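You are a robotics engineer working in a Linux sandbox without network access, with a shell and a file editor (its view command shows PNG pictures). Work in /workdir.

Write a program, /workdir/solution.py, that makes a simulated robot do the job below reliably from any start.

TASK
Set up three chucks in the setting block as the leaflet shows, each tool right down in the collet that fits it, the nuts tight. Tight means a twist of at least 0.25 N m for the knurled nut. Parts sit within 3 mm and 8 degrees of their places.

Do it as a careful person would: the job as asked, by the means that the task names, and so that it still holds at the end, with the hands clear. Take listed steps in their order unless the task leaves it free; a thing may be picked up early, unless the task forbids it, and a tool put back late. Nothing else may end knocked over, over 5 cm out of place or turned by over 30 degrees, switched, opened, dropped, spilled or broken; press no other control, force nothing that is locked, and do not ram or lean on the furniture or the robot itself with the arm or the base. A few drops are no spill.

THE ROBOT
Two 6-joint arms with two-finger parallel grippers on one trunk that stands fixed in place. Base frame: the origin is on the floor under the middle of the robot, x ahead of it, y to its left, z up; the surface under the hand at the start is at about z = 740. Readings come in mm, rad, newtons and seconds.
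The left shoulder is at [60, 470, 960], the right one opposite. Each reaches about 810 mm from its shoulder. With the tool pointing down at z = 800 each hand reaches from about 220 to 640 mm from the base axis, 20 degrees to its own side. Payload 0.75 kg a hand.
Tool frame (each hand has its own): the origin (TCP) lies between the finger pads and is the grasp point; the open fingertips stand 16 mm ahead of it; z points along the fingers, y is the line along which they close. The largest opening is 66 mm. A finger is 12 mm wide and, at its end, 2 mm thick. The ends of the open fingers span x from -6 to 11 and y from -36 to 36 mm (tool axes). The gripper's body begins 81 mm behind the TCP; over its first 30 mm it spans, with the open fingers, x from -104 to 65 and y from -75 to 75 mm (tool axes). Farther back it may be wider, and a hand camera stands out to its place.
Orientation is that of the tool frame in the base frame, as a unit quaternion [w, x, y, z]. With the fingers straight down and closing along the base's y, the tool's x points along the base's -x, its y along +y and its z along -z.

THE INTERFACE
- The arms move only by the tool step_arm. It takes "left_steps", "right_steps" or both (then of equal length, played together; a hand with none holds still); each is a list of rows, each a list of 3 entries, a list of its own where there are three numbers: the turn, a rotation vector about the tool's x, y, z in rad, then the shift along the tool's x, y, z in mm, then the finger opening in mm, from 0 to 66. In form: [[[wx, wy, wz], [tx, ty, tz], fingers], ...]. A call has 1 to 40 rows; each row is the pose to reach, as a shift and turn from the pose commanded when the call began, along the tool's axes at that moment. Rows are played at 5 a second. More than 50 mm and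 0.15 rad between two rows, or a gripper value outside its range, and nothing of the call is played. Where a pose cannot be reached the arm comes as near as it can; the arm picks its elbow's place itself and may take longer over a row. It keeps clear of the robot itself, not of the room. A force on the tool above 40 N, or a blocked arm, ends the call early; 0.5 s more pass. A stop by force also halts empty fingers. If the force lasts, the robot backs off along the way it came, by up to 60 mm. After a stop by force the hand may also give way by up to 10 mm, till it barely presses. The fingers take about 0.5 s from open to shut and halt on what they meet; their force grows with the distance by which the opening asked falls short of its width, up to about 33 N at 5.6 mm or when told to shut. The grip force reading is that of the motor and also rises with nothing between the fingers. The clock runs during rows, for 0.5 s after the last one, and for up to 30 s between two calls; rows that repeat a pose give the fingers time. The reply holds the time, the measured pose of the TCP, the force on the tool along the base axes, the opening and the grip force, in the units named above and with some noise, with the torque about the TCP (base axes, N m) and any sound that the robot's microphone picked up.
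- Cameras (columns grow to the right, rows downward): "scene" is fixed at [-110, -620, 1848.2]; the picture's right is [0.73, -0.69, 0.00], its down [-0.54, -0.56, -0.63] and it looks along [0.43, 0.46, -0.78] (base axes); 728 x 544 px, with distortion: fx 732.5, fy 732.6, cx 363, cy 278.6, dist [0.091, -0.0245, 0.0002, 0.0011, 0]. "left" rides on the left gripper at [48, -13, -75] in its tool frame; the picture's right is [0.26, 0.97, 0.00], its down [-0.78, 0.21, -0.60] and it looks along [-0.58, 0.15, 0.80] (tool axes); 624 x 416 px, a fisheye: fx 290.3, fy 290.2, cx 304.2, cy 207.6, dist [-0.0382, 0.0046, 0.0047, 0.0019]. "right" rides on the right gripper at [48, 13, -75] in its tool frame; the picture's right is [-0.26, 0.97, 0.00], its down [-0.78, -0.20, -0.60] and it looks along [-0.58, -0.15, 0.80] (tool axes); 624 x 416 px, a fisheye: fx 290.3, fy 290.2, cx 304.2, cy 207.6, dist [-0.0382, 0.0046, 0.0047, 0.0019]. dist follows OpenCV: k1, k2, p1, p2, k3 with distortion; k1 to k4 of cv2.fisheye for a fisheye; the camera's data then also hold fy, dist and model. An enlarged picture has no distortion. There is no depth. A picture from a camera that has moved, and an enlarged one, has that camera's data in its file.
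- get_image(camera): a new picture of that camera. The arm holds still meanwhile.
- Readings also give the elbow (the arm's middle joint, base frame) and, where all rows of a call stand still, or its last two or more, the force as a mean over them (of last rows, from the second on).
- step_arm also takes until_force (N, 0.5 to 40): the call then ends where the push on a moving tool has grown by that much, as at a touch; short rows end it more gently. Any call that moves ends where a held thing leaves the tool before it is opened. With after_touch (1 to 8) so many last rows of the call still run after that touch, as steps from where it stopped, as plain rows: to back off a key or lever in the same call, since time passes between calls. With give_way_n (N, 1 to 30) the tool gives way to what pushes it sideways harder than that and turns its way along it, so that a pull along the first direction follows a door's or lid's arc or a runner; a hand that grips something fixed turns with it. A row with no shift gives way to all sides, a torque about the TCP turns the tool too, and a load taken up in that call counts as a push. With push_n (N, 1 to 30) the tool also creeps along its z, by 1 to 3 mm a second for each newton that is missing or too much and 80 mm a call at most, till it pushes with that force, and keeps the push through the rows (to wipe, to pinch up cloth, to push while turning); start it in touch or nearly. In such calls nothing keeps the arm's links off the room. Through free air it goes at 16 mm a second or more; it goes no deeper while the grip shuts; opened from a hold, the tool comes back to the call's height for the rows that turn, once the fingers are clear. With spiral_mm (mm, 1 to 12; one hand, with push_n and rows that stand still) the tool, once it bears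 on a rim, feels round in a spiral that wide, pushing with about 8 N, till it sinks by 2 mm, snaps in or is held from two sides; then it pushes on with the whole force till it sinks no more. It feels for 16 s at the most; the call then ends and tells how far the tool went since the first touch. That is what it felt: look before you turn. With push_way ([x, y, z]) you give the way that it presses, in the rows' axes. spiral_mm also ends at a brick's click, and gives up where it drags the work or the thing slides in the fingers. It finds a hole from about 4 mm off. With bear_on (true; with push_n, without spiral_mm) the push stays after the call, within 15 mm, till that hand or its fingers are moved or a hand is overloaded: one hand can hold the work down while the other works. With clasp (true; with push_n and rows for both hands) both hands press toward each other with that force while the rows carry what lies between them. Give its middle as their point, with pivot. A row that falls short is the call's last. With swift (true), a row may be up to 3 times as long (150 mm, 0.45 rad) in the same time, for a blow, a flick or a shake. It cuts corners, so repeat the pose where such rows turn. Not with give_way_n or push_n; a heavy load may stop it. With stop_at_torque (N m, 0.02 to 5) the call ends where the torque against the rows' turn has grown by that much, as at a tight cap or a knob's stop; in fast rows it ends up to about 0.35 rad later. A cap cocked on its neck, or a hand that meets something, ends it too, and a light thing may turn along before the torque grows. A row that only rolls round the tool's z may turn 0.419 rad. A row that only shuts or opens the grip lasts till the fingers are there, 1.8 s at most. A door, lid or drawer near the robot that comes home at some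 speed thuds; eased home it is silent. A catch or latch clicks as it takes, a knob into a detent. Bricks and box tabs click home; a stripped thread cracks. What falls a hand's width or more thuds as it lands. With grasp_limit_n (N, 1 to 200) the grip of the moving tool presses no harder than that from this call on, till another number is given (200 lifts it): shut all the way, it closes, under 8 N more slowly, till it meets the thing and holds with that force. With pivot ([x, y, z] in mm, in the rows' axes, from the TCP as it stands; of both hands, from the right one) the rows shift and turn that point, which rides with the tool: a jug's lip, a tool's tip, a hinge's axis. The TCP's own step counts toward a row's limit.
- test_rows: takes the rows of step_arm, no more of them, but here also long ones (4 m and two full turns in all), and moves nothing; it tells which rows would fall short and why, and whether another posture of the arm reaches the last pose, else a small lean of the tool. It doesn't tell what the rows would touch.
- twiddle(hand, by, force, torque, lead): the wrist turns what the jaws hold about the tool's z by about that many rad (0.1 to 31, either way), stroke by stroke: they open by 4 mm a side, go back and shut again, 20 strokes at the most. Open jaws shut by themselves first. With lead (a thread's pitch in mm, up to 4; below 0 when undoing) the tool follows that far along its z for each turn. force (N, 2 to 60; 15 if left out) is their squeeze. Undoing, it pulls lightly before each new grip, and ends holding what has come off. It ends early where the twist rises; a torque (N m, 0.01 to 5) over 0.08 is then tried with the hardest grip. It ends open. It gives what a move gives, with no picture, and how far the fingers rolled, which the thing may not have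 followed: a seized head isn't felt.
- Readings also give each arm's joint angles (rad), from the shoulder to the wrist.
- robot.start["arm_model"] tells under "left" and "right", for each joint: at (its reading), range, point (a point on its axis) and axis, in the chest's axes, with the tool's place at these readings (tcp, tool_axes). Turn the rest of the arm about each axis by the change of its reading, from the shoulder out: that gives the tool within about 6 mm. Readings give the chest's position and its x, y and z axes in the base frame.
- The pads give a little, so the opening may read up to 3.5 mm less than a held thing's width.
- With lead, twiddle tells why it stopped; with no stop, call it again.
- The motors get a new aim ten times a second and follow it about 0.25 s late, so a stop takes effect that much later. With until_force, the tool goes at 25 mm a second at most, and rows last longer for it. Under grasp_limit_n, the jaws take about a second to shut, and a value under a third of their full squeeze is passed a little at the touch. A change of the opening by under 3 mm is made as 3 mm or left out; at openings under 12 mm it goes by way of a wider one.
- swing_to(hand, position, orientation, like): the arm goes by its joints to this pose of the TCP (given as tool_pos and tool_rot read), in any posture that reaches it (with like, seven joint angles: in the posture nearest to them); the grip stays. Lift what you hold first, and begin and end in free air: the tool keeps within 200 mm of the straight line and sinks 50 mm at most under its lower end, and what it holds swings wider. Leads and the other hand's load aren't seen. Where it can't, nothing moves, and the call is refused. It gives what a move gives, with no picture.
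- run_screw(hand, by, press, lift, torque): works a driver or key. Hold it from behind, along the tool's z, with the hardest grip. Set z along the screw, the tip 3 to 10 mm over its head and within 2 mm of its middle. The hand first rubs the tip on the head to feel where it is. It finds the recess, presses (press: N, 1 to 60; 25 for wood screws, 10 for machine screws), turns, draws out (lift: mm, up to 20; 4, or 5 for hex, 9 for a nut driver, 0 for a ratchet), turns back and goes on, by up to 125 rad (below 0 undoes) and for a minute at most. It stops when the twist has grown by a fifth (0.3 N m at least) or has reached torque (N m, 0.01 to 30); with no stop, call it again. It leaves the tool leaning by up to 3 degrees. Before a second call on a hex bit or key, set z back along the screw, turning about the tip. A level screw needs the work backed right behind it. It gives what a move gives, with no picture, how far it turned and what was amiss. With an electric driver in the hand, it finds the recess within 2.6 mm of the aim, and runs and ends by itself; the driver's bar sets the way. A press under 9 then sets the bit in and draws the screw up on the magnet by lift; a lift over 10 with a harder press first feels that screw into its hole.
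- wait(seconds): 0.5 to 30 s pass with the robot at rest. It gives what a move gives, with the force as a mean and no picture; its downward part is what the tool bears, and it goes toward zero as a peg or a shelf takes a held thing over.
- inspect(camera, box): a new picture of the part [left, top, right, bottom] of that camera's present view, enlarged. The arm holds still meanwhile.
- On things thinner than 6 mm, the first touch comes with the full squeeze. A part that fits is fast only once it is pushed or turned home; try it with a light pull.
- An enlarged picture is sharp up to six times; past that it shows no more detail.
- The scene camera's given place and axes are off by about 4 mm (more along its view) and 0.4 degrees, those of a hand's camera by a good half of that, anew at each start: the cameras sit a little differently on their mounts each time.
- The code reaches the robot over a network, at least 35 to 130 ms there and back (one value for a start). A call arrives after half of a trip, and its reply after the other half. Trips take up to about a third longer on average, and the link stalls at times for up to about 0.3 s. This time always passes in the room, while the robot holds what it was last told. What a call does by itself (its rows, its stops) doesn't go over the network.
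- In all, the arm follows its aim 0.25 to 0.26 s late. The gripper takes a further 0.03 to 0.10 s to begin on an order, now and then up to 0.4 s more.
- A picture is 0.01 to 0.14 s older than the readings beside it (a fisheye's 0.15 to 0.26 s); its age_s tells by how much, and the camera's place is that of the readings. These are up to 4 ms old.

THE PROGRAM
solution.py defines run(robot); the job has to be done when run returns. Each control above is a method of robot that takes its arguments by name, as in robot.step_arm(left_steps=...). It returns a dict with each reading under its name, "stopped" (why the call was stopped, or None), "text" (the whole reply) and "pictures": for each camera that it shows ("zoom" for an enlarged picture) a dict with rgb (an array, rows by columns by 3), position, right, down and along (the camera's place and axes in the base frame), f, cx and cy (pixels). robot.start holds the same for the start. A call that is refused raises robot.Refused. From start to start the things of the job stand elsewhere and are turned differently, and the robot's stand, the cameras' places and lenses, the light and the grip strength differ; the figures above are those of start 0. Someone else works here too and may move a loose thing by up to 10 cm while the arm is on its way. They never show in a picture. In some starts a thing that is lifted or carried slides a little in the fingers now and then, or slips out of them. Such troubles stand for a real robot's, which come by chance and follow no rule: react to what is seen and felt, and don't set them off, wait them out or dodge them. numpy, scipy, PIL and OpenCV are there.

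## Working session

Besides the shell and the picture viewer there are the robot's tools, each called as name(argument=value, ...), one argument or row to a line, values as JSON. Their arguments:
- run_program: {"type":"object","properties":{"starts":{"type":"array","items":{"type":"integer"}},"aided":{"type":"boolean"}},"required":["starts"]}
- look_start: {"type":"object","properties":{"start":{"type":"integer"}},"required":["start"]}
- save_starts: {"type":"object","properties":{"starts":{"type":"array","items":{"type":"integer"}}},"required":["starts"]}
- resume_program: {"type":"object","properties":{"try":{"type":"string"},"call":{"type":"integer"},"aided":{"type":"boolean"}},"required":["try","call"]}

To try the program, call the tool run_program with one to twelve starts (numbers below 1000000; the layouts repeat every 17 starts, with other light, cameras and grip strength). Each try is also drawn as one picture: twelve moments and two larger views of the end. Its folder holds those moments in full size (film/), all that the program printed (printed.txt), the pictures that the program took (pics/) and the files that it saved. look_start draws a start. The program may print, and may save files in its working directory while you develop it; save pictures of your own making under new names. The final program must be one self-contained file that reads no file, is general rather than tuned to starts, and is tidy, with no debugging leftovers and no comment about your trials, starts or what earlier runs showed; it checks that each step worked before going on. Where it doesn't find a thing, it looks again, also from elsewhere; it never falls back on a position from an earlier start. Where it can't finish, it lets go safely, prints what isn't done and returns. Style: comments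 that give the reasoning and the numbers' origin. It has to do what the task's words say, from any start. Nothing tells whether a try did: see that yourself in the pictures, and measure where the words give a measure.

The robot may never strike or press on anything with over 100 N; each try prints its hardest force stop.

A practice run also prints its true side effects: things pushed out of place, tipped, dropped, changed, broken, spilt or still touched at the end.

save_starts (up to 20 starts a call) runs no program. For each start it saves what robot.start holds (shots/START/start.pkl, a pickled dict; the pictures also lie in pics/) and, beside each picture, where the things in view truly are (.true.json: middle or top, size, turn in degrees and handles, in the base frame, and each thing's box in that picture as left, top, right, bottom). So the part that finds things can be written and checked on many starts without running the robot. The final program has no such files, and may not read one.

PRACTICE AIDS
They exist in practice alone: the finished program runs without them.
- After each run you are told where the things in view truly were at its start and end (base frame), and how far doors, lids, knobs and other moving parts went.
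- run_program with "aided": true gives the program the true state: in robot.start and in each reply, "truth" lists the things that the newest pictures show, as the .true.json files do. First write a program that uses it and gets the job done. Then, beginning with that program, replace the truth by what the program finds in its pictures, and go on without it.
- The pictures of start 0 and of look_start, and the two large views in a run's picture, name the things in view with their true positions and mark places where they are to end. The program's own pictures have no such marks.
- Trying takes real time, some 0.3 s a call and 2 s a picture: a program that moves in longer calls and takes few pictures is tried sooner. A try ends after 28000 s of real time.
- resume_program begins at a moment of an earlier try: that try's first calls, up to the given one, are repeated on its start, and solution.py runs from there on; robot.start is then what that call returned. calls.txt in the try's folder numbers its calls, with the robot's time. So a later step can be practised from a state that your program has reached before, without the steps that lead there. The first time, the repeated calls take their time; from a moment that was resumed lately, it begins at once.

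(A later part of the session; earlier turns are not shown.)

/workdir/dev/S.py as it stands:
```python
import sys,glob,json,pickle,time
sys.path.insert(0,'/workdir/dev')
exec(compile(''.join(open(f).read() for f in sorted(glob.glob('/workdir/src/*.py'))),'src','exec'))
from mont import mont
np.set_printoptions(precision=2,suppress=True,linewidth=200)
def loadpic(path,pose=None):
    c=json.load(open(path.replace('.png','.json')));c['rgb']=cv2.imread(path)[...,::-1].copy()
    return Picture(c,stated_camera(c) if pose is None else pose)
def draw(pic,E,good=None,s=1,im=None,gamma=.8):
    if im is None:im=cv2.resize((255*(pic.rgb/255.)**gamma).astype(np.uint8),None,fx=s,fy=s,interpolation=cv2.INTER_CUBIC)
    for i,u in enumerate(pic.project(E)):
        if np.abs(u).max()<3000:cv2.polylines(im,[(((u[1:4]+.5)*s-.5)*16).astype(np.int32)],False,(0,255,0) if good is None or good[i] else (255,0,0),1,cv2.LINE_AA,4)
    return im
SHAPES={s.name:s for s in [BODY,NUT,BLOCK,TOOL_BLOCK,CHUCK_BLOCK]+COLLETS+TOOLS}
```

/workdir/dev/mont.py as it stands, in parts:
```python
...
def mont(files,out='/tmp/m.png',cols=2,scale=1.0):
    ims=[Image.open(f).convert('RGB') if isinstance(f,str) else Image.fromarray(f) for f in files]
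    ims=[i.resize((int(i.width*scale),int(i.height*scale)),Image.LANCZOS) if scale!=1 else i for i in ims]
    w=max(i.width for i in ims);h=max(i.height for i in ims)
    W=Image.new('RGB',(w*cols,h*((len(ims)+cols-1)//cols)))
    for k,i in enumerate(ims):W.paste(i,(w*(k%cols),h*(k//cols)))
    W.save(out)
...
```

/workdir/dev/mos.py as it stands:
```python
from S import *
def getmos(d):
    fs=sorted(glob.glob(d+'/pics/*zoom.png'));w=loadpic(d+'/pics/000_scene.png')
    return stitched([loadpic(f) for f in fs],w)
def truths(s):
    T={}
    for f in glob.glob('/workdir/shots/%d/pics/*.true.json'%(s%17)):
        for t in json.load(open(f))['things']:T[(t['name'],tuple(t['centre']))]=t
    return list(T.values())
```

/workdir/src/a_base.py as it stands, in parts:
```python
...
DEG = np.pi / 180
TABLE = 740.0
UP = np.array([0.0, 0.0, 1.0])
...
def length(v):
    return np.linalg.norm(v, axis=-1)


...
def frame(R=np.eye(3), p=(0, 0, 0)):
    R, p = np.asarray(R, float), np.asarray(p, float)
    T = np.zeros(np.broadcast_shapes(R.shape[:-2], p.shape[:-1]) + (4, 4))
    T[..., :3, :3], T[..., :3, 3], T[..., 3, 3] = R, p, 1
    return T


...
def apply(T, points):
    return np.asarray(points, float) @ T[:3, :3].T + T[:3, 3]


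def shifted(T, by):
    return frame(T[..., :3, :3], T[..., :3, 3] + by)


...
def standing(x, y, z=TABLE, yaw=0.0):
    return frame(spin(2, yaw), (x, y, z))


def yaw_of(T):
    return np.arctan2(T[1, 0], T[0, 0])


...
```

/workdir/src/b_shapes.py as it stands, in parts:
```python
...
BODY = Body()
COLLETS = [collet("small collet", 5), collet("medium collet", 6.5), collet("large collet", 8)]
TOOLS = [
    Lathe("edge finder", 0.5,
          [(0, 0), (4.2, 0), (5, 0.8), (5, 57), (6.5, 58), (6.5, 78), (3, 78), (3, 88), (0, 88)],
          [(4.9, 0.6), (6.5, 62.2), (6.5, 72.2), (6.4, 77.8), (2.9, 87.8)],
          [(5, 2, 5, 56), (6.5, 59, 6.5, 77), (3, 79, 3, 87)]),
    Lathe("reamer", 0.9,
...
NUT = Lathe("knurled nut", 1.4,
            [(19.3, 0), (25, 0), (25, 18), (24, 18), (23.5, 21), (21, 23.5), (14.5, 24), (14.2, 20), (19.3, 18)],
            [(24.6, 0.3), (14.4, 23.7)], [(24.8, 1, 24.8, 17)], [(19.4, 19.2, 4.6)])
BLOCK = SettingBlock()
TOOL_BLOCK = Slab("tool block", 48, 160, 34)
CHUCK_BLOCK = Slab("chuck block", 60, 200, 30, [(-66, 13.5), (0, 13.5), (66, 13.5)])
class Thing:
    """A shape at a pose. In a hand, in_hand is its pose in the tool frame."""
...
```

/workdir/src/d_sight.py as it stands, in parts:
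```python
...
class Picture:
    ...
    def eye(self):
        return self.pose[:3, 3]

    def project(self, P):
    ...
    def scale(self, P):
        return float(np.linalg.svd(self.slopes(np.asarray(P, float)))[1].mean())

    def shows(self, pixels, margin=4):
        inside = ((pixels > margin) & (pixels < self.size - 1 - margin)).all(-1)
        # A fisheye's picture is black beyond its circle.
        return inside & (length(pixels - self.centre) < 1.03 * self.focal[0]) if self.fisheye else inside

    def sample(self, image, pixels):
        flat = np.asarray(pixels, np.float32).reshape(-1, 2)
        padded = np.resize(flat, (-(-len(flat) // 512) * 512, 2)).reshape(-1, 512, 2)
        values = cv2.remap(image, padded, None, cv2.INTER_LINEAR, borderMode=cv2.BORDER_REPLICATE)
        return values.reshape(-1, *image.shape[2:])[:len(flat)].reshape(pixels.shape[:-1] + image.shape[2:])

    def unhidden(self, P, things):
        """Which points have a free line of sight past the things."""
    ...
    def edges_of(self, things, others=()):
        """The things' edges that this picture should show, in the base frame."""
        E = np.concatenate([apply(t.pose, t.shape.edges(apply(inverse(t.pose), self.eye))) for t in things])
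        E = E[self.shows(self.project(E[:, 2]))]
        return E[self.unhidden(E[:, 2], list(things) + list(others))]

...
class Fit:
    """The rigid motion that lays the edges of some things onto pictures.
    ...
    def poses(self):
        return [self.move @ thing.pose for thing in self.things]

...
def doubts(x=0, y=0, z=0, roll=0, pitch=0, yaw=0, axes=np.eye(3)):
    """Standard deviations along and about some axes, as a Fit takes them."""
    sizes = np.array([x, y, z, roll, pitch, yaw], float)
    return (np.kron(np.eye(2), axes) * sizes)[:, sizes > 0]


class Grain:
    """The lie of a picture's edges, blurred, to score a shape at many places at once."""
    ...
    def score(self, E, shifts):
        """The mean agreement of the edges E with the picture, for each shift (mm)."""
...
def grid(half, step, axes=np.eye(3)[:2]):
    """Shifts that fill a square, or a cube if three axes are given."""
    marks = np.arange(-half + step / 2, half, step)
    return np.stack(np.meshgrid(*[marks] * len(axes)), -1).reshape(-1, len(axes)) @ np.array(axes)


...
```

```bash
cd /workdir; cat > src/e_survey.py <<'E'
# -------------------------------------------------------------------- survey

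# The part of the bench that the arms can work on.
BENCH_LOW, BENCH_HIGH = np.array([210.0, -490.0]), np.array([690.0, 390.0])
BENCH_CORNERS = np.array([(x, y, z) for x in (BENCH_LOW[0], BENCH_HIGH[0])
                          for y in (BENCH_LOW[1], BENCH_HIGH[1]) for z in (TABLE, TABLE + 70)])
# The tool block's three holes: along it, and how high their floors are.
TOOL_HOLES = [frame(p=(0, y, 6)) for y in (-55, 0, 55)]


class Survey:
    """Finds things anywhere on the bench in one picture."""

    CELL = 40.0

    def __init__(self, picture):
        self.picture = picture
        spots = self.spots(12.0)
        spots = spots[picture.shows(picture.project(spots))]
        self.grain = Grain(picture, picture.scale(spots.mean(0)))
        # Most of the bench is bare, so the median is its colour in this light.
        self.bare = np.median(self.colours(spots), 0)

    @staticmethod
    def spots(step):
        x, y = (np.arange(a + step / 2, b, step) for a, b in zip(BENCH_LOW, BENCH_HIGH))
        return np.stack(np.meshgrid(x, y, [TABLE], indexing="ij"), -1)[:, :, 0]

    def colours(self, P):
        return 2 * np.log(self.picture.sample(self.picture.soft, self.picture.project(P)))

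    def tone(self, P):
        """Lightness and warmth (red over blue) at points, as logs against the bare bench."""
        colour = self.colours(P) - self.bare
        return colour.mean(-1), colour[..., 0] - colour[..., 2]

    def looks_right(self, thing):
        """Tell steel, black, wood and the grey block apart; edges alone can mistake them."""
        shape = thing.shape
        if isinstance(shape, Slab):
            top = np.c_[grid(0.4, 0.1, np.eye(2)) * shape.half * 2, np.full(64, shape.height)]
            warmth = np.median(self.tone(apply(thing.pose, top))[1])
            return warmth < -0.2 if shape is BLOCK else warmth > 0.15
        P = apply(thing.pose, shape.points * [0.85, 0.85, 1])
        light, warmth = np.median(self.tone(P), 1)
        if shape in (NUT, TOOLS[2]):
            return light < -0.6
        return warmth > 0.3 if shape is TOOLS[1] else light > -0.75 and warmth < 0.3

    def places(self, group, poses, low, high, step):
        """The best place of a group of things in each cell and pose, best first."""
        picture, shifts, found = self.picture, grid(self.CELL / 2, step), []
        spots = self.spots(self.CELL).reshape(-1, 3)
        wanted = ((spots[:, :2] > np.array(low) - self.CELL / 2) & (spots[:, :2] < np.array(high) + self.CELL / 2))
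        for spot in spots[wanted.all(1) & picture.shows(picture.project(spots))]:
            for pose in poses:
                pose = shifted(pose, spot)
                E = picture.edges_of([Thing(t.shape, pose @ t.pose) for t in group])
                if len(E) >= 15:
                    scores = self.grain.score(E, shifts)
                    found.append((scores.max(), shifted(pose, shifts[scores.argmax()])))
        return [pose for _, pose in sorted(found, key=lambda f: -f[0])]

    def slab(self, shape, yaws, known, riders=()):
        """Find a block by its colour first and then by its edges and those of its riders."""
        spots = self.spots(10.0) + shape.height * UP
        warmth = self.tone(spots)[1]
        likely = self.picture.shows(self.picture.project(spots)) & (warmth < -0.2 if shape is BLOCK else warmth > 0.15)
        group = [Thing(shape, np.eye(4))] + list(riders)
        # A block is narrow: a wide field of its colour is something else.
        likely = likely.astype(np.float32)
        peak = cv2.blur(likely, (5, 5)) - cv2.blur(likely, (13, 13))
        fits = []
        for cell in np.unique((spots[peak > 0.35][:, :2] - BENCH_LOW) // self.CELL, axis=0):
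            middle = BENCH_LOW + (cell + 0.5) * self.CELL
            if all(thing.distance(np.r_[middle, TABLE + 20]) > 0 for thing in known):
                pose = self.places(group, [standing(0, 0, 0, a) for a in yaws], middle, middle, 2.5)[:1]
                fits += [Fit([self.picture], [Thing(t.shape, T @ t.pose) for t in group],
                             doubts(4, 4, yaw=0.04), (4, 2, 1, 1), known) for T in pose]
        for fit in sorted(fits, key=lambda f: -f.good):
            thing = Thing(shape, fit.poses[0])
            if fit.share > 0.5 and self.looks_right(thing):
                return thing
        return None

    def tools_in(self, tool_block):
        """The tools in the block's holes: a red band, a gold flute or black tells which."""
        colour = np.array([self.colours(apply(tool_block.pose @ hole, grid(2, 1, np.eye(3)) + (0, 0, 62))).mean(0)
                           for hole in TOOL_HOLES]) - self.bare
        black = int(colour.max(1).argmin())
        red, gold = sorted(set(range(3)) - {black}, key=lambda k: colour[k, 1] - colour[k, 2])
        return [Thing(shape, tool_block.pose @ TOOL_HOLES[k]) for shape, k in zip(TOOLS, (red, gold, black))]

    def parts(self, shapes, count, known, poses=(np.eye(4),), low=BENCH_LOW, high=BENCH_HIGH):
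        """Up to count new parts of these like shapes, each as the shape that fits it best."""
        found = []
        doubt = doubts(4, 4, yaw=0.1 * (len(poses) > 1))
        for pose in self.places([Thing(shapes[len(shapes) // 2], np.eye(4))], poses, low, high, 2.0)[:30]:
            if has_room(Thing(shapes[0], pose), known):
                fits = [Fit([self.picture], [Thing(s, pose)], doubt, (2, 1, 1), known) for s in shapes]
                fit = max(fits, key=lambda f: f.good)
                thing = Thing(fit.things[0].shape, fit.poses[0])
                if fit.share > 0.55 and self.looks_right(thing):
                    found.append((fit.share, thing))
        chosen = []
        for _, thing in sorted(found, key=lambda f: -f[0]):
            if len(chosen) < count and has_room(thing, chosen):
                chosen.append(thing)
        return chosen


def has_room(thing, others):
    P = apply(thing.pose, np.vstack([thing.shape.points, thing.shape.points * [0.5, 0.5, 1]]))
    return all(other.distance(P).min() > -4 for other in others)


class Clutter:
    """Whatever else stands on the bench: all that isn't bare, and the leaflets behind."""

    STEP = 4.0
    HEIGHT = 38.0         # the neighbouring kits' nearest things are lower than this
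    LEAN = 63 * DEG       # of a leaflet's sheet

    def __init__(self, survey, block, known):
        picture, spots = survey.picture, survey.spots(self.STEP)
        light, warmth = survey.tone(spots)
        hidden = ~picture.unhidden(spots.reshape(-1, 3), known).reshape(light.shape)
        seen = picture.shows(picture.project(spots)) & ~cv2.dilate(np.uint8(hidden), np.ones((7, 7))).astype(bool)
        bare = seen & (np.abs(warmth) < 0.17) & (light > -0.9) & (light < 0.35)
        front = np.flatnonzero(bare.mean(1) > 0.15)[0]
        foreign = cv2.morphologyEx(np.uint8(seen & ~bare), cv2.MORPH_OPEN, np.ones((3, 3)))
        foreign[:front + 4] = 0
        self.gaps = cv2.distanceTransform(1 - foreign, cv2.DIST_L2, 5) * self.STEP
        # The leaflet's foot is where the bare bench ends behind the block.
        x, y = block.pose[:2, 3]
        behind = (spots[:, 0, 0] > x + 100)[:, None] & (np.abs(spots[0, :, 1] - y) < 150)
        covered = np.flatnonzero((foreign * behind).sum(1) > 0.5 * (seen * behind).sum(1) + 5)
        self.foot = spots[covered[0], 0, 0] - self.STEP if len(covered) else BENCH_HIGH[0]

    def distance(self, P):
        cell = np.clip((P[..., :2] - BENCH_LOW) // self.STEP, 0, np.array(self.gaps.shape) - 1).astype(int)
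        beside, above = self.gaps[cell[..., 0], cell[..., 1]] - self.STEP / 2, P[..., 2] - TABLE - self.HEIGHT
        leaflet = (self.foot - P[..., 0]) * np.sin(self.LEAN) + (P[..., 2] - TABLE) * np.cos(self.LEAN)
        return np.minimum(np.maximum(beside, above), leaflet)


E
cat > /tmp/t.py <<'E'
import sys;sys.path.insert(0,'dev')
from mos import *
o=[]
for s in range(17,29):
    p=getmos('runs/013_start%d'%s);T=truths(s);t0=time.time();S=Survey(p)
    b=S.slab(BLOCK,np.arange(-12,13,2)*DEG,[]);K=[b];t1=time.time()
    tb=S.slab(TOOL_BLOCK,np.arange(0,180,3)*DEG,K,[Thing(TOOLS[1],h) for h in TOOL_HOLES]);t2=time.time()
    if tb:K+=[tb]+S.tools_in(tb)
    cb=S.slab(CHUCK_BLOCK,np.arange(0,180,3)*DEG,K);t3=time.time()
    if cb:K+=[cb]
    for sh in([NUT],[BODY],COLLETS):K+=S.parts(sh,3,K)
    C=Clutter(S,b,K)
    r=[]
    for k in K[1:]:
        c=[t for t in T if t['name']==k.shape.name]
        d=min((k.pose[:2,3]-t['centre'][:2] for t in c),key=length) if c else None
        r.append(k.shape.name[:1]+k.shape.name.split()[-1][:2]+('%d'%length(d) if c else '?'))
    print(s,len(K),b.pose[:2,3].round(),'%.1f'%(yaw_of(b.pose)/DEG),C.foot,' '.join(r),'t %.1f %.1f %.1f %.1f'%(t1-t0,t2-t1,t3-t2,time.time()-t3))
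    sp=S.spots(2.);im=p.sample(p.rgb,p.project(sp));im[C.distance(sp+UP*5)<0]//=np.uint8([1,3,3]);o.append(im[::-1,::-1].copy())
mont(o,cols=4)
E
python3 /tmp/t.py
```

```text
Traceback (most recent call last):
  File "/tmp/t.py", line 7, in <module>
    tb=S.slab(TOOL_BLOCK,np.arange(0,180,3)*DEG,K,[Thing(TOOLS[1],h) for h in TOOL_HOLES]);t2=time.time()
  File "src", line 930, in slab
  File "src", line 930, in <genexpr>
AttributeError: 'NoneType' object has no attribute 'distance'
```

View /tmp/m.png

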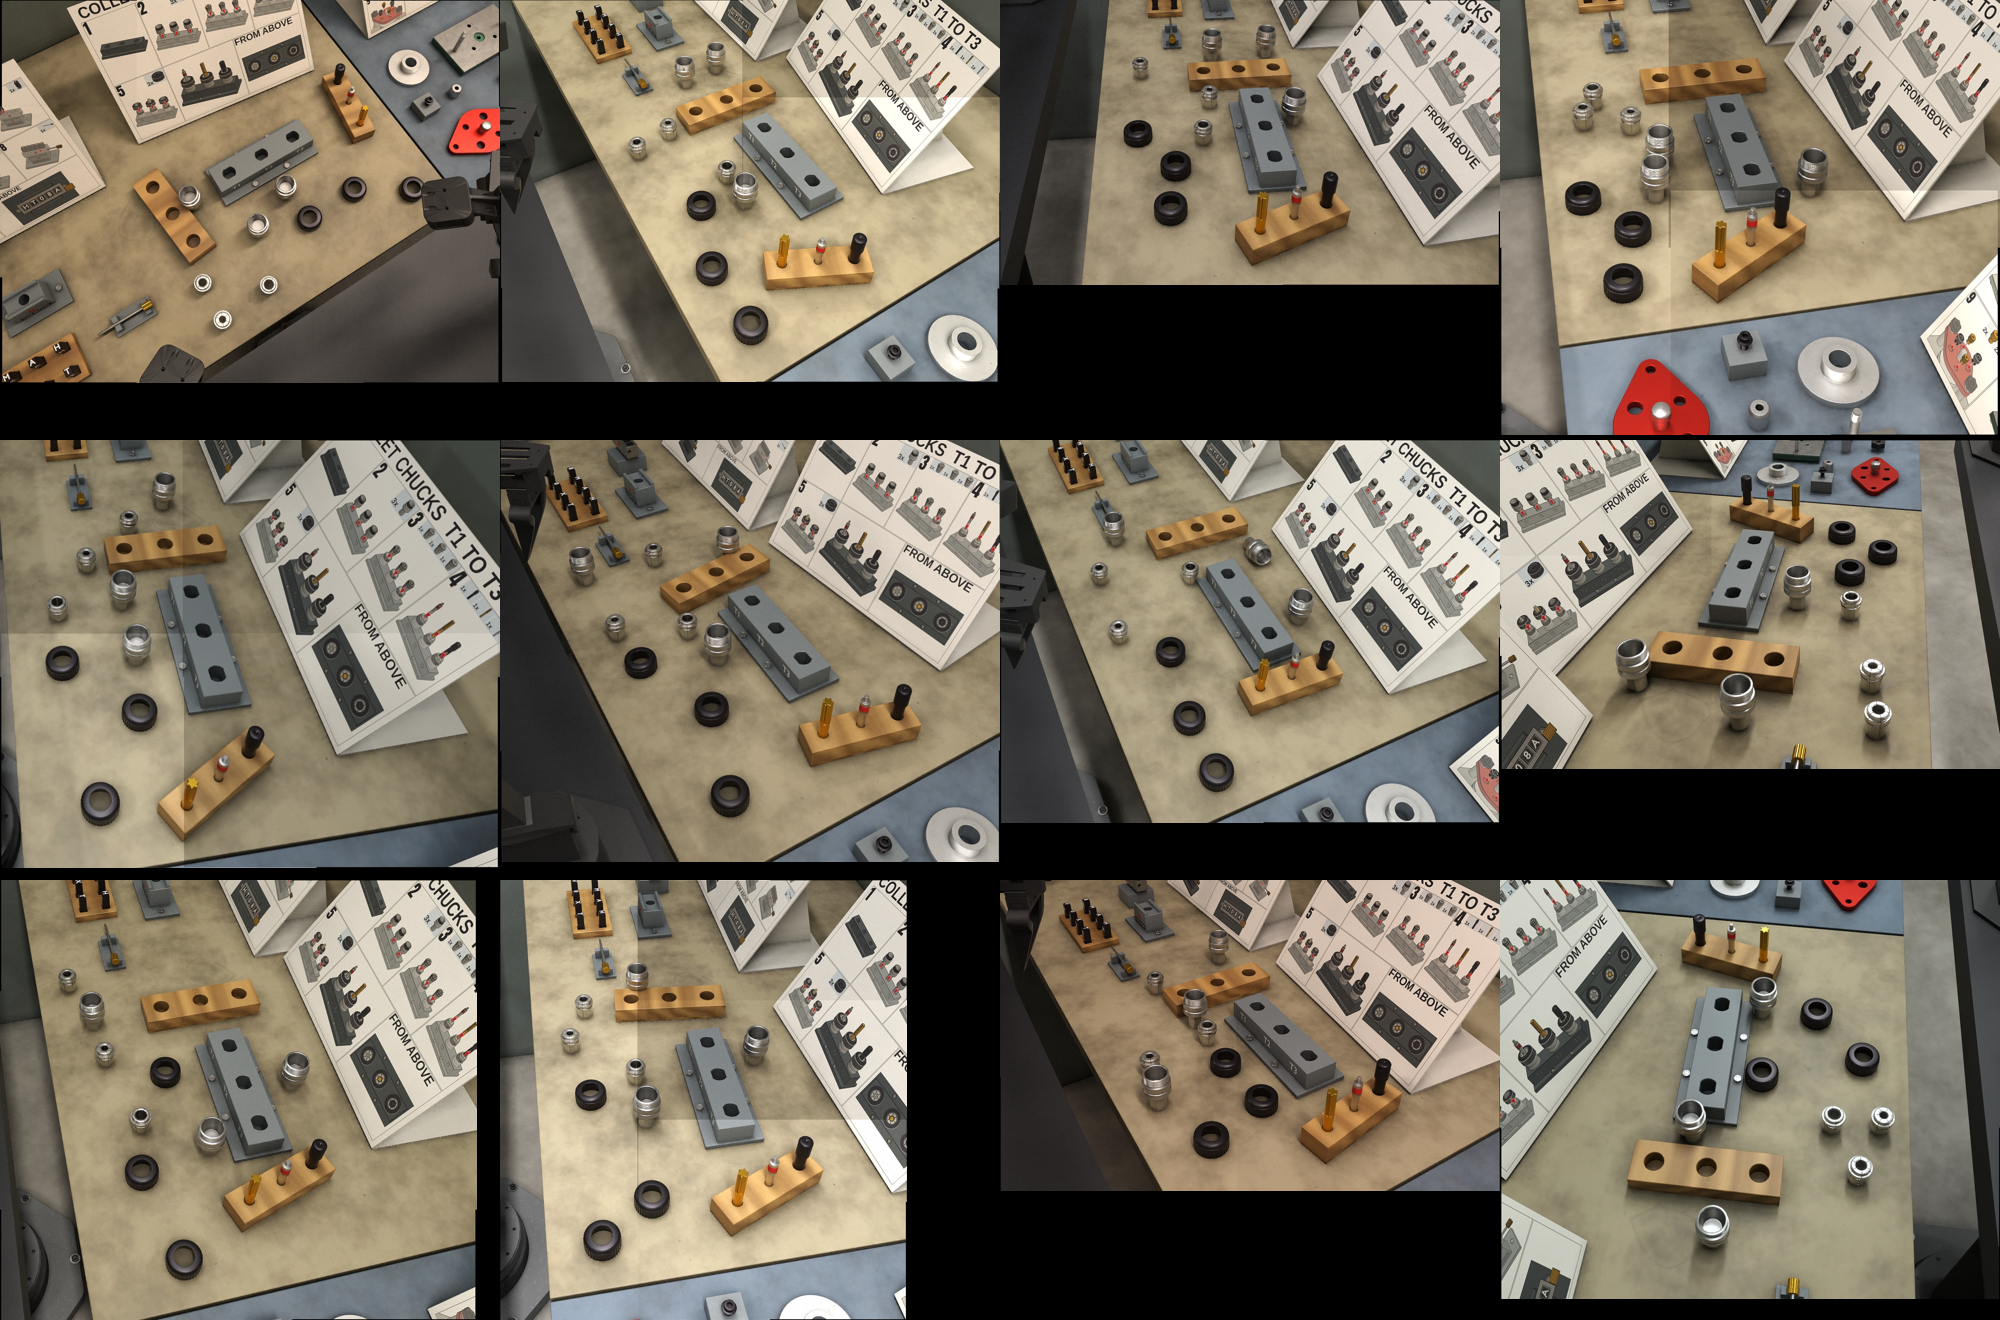

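```bash
cd /workdir; sed -i 's/cv2.blur(likely, (13, 13))/cv2.blur(likely, (25, 25))/' src/e_survey.py; cat > /tmp/t.py <<'E'
import sys;sys.path.insert(0,'dev')
from mos import *
o=[]
for s in range(17,29):
    p=getmos('runs/013_start%d'%s);T=truths(s);t0=time.time();S=Survey(p)
    b=S.slab(BLOCK,np.arange(-12,13,2)*DEG,[]);K=[b];t1=time.time()
    if not b:print(s,'no block');continue
    tb=S.slab(TOOL_BLOCK,np.arange(0,180,3)*DEG,K,[Thing(TOOLS[1],h) for h in TOOL_HOLES]);t2=time.time()
    if tb:K+=[tb]+S.tools_in(tb)
    cb=S.slab(CHUCK_BLOCK,np.arange(0,180,3)*DEG,K);t3=time.time()
    if cb:K+=[cb]
    for sh in([NUT],[BODY],COLLETS):K+=S.parts(sh,3,K)
    C=Clutter(S,b,K)
    r=[];tn={}
    for k in K:
        P=apply(k.pose,np.c_[grid(0.4, 0.1, np.eye(2)) * k.shape.half * 2, np.full(64, k.shape.height)] if isinstance(k.shape,Slab) else k.shape.points*[.85,.85,1])
        tn[k.shape.name[:1]+k.shape.name.split()[-1][:2]]=np.median(S.tone(P),1)
        c=[t for t in T if t['name']==k.shape.name]
        d=min((k.pose[:2,3]-t['centre'][:2] for t in c),key=length) if c else None
        r.append(k.shape.name[:1]+k.shape.name.split()[-1][:2]+('%d'%length(d) if c else '?'))
    print(s,len(K),b.pose[:2,3].round(),'%.1f'%(yaw_of(b.pose)/DEG),C.foot,' '.join(r[1:]),'t %.1f %.1f %.1f %.1f'%(t1-t0,t2-t1,t3-t2,time.time()-t3))
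    if s%3==0:print('    ',' '.join('%s %.1f,%.2f'%(k,*v) for k,v in tn.items()))
    sp=S.spots(2.);im=p.sample(p.rgb,p.project(sp));im[C.distance(sp+UP*5)<0]//=np.uint8([1,3,3]);o.append(im[::-1,::-1].copy())
mont(o,cols=4)
E
python3 /tmp/t.py
```

```text
17 15 [ 489. -108.] -0.4 648.0 tbl4 efi4 rre4 tba3 cbl3 knu4 knu4 knu5 cbo3 cbo2 cbo3 mco77 mco4 lco3 t 3.5 8.9 2.0 1.8
18 15 [ 591. -108.] 0.3 690.0 tbl1 efi1 rre1 tba2 cbl1 knu1 knu1 knu2 cbo0 cbo1 cbo2 mco74 mco1 lco1 t 1.9 6.1 2.9 2.6
     sbl 0.1,-0.32 tbl 0.0,0.43 efi -0.2,0.37 rre -0.6,1.53 tba -1.3,0.33 cbl -0.0,0.48 knu -1.1,-0.19 cbo -0.3,0.02 mco -0.3,0.01 lco -0.3,-0.05
19 15 [538. -12.] 0.0 690.0 tbl? efi3 rre3 tba3 cbl7 knu3 knu3 knu4 cbo4 cbo7 cbo7 lco4 sco5 mco6 t 1.6 5.5 2.9 2.6
20 15 [542.  44.] -0.3 690.0 tbl0 efi0 rre0 tba1 cbl3 knu3 knu2 knu2 cbo2 cbo1 cbo2 mco4 lco4 sco3 t 1.7 8.4 2.8 2.4
21 15 [487. -12.] -0.1 620.0 tbl5 efi5 rre5 tba6 cbl4 knu4 knu4 knu5 cbo5 cbo4 cbo3 lco5 sco3 mco4 t 1.6 5.8 1.7 1.8
     sbl 0.0,-0.34 tbl -0.0,0.40 efi -0.2,0.41 rre -0.7,1.31 tba -1.4,0.36 cbl -0.1,0.50 knu -1.1,-0.22 cbo -0.5,-0.02 lco -0.3,-0.07 sco -0.4,-0.08 mco -0.5,-0.00
22 11 [ 499. -196.] -0.2 676.0 cbl15 knu11 knu10 knu7 cbo19 cbo11 cbo15 lco12 mco17 sco12 t 3.3 9.3 3.4 2.1
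23 14 [543. -63.] 0.0 690.0 tbl? efi4 rre4 tba4 cbl5 knu4 knu4 knu4 cbo4 cbo6 mco5 lco5 sco5 t 1.7 6.0 2.1 1.7
24 15 [545. -56.] 0.4 690.0 tbl? efi8 rre8 tba9 cbl6 knu7 knu6 knu8 cbo4 cbo6 cbo6 lco6 sco4 lco221 t 1.5 7.6 2.9 1.8
     sbl 0.0,-0.25 tbl -0.0,0.46 efi -0.5,0.43 rre -1.1,1.44 tba -1.6,0.30 cbl 0.0,0.43 knu -1.8,0.03 cbo -0.5,0.05 lco -0.5,0.05 sco -0.4,0.09
25 15 [542. -60.] 0.2 690.0 tbl? efi3 rre4 tba3 cbl1 knu2 knu1 knu3 cbo2 cbo2 cbo1 mco1 sco1 sco143 t 1.8 5.7 1.9 1.5
26 11 [ 537. -154.] -0.3 690.0 cbl4 knu7 knu8 knu8 cbo4 cbo6 cbo4 lco6 sco6 mco7 t 2.0 7.1 3.0 1.8
27 11 [ 541. -159.] 0.1 668.0 cbl4 knu0 knu1 knu1 cbo1 cbo2 cbo5 mco233 mco4 lco2 t 2.5 7.8 3.1 1.8
     sbl 0.1,-0.38 cbl -0.1,0.48 knu -1.4,-0.13 cbo -0.4,-0.02 mco -0.4,0.05 lco -0.3,-0.00
28 15 [ 554. -167.] 0.8 690.0 tbl16 efi16 rre16 tba16 cbl11 knu13 knu14 knu13 cbo15 cbo12 cbo10 sco298 sco11 lco72 t 1.7 4.9 1.6 1.4
```

```bash
cd /workdir && ls -la . src dev runs | head -100 && wc -l src/*.py
```

```text
.:
total 76
drwxr-xr-x  8 agent agent  4096 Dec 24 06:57 .
drwxr-xr-x 22 root  root   4096 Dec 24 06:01 ..
drwxr-xr-x  2 agent agent  4096 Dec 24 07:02 dev
drwxr-xr-x  2 agent agent  4096 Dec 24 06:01 pics
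drwxr-xr-x 29 agent agent  4096 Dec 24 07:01 runs
drwxr-xr-x 19 agent agent  4096 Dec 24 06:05 shots
-rw-r--r--  1 agent agent 39498 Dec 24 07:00 solution.py
drwxr-xr-x  2 agent agent  4096 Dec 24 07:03 src
drwxr-xr-x  3 agent agent  4096 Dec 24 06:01 start0

dev:
total 76
drwxr-xr-x 2 agent agent 4096 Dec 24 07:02 .
drwxr-xr-x 8 agent agent 4096 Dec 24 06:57 ..
-rw-r--r-- 1 agent agent  914 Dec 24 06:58 S.py
-rw-r--r-- 1 agent agent  418 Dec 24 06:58 build.py
-rw-r--r-- 1 agent agent 1547 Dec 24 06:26 cal1.py
-rw-r--r-- 1 agent agent 2154 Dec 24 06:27 cal2.py
-rw-r--r-- 1 agent agent 3119 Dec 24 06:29 cal3.py
-rw-r--r-- 1 agent agent  212 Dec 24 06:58 hooks.py
-rw-r--r-- 1 agent agent 5076 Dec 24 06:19 lib0.py
-rw-r--r-- 1 agent agent  584 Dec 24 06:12 mont.py
-rw-r--r-- 1 agent agent  363 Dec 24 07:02 mos.py
-rw-r--r-- 1 agent agent 1103 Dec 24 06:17 plot.py
-rw-r--r-- 1 agent agent 1882 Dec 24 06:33 prof.py
-rw-r--r-- 1 agent agent 1500 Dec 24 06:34 sag.py
-rw-r--r-- 1 agent agent 3530 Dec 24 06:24 util.py
-rw-r--r-- 1 agent agent 4194 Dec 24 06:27 vis0.py
-rw-r--r-- 1 agent agent  587 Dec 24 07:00 x1.py

runs:
total 116
drwxr-xr-x 29 agent agent 4096 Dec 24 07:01 .
drwxr-xr-x  8 agent agent 4096 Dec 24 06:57 ..
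drwxr-xr-x  4 agent agent 4096 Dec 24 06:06 002_start2
drwxr-xr-x  4 agent agent 4096 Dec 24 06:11 003_start2
drwxr-xr-x  4 agent agent 4096 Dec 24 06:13 004_start13
drwxr-xr-x  4 agent agent 4096 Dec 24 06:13 004_start6
drwxr-xr-x  4 agent agent 4096 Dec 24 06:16 005_start13
drwxr-xr-x  4 agent agent 4096 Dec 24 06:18 006_start13
drwxr-xr-x  4 agent agent 4096 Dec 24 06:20 007_start13
drwxr-xr-x  4 agent agent 4096 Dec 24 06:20 007_start6
drwxr-xr-x  4 agent agent 4096 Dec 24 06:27 008_start13
drwxr-xr-x  4 agent agent 4096 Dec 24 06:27 008_start6
drwxr-xr-x  4 agent agent 4096 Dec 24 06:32 009_start13
drwxr-xr-x  4 agent agent 4096 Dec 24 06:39 010_start13
drwxr-xr-x  4 agent agent 4096 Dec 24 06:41 011_start13
drwxr-xr-x  4 agent agent 4096 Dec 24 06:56 012_start13
drwxr-xr-x  4 agent agent 4096 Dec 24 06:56 012_start4
drwxr-xr-x  4 agent agent 4096 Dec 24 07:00 013_start17
drwxr-xr-x  4 agent agent 4096 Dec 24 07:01 013_start18
drwxr-xr-x  4 agent agent 4096 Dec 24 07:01 013_start19
drwxr-xr-x  4 agent agent 4096 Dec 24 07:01 013_start20
drwxr-xr-x  4 agent agent 4096 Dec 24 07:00 013_start21
drwxr-xr-x  4 agent agent 4096 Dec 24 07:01 013_start22
drwxr-xr-x  4 agent agent 4096 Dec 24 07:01 013_start23
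drwxr-xr-x  4 agent agent 4096 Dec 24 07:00 013_start24
drwxr-xr-x  4 agent agent 4096 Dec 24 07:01 013_start25
drwxr-xr-x  4 agent agent 4096 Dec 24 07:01 013_start26
drwxr-xr-x  4 agent agent 4096 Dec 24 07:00 013_start27
drwxr-xr-x  4 agent agent 4096 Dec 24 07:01 013_start28

src:
total 60
drwxr-xr-x 2 agent agent  4096 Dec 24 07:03 .
drwxr-xr-x 8 agent agent  4096 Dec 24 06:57 ..
-rw-r--r-- 1 agent agent  2486 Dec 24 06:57 a_base.py
-rw-r--r-- 1 agent agent 11247 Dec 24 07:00 b_shapes.py
-rw-r--r-- 1 agent agent 10890 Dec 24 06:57 c_arm.py
-rw-r--r-- 1 agent agent 14568 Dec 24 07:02 d_sight.py
-rw-r--r-- 1 agent agent  7914 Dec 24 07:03 e_survey.py
   98 src/a_base.py
  243 src/b_shapes.py
  224 src/c_arm.py
  289 src/d_sight.py
  146 src/e_survey.py
 1000 total
```

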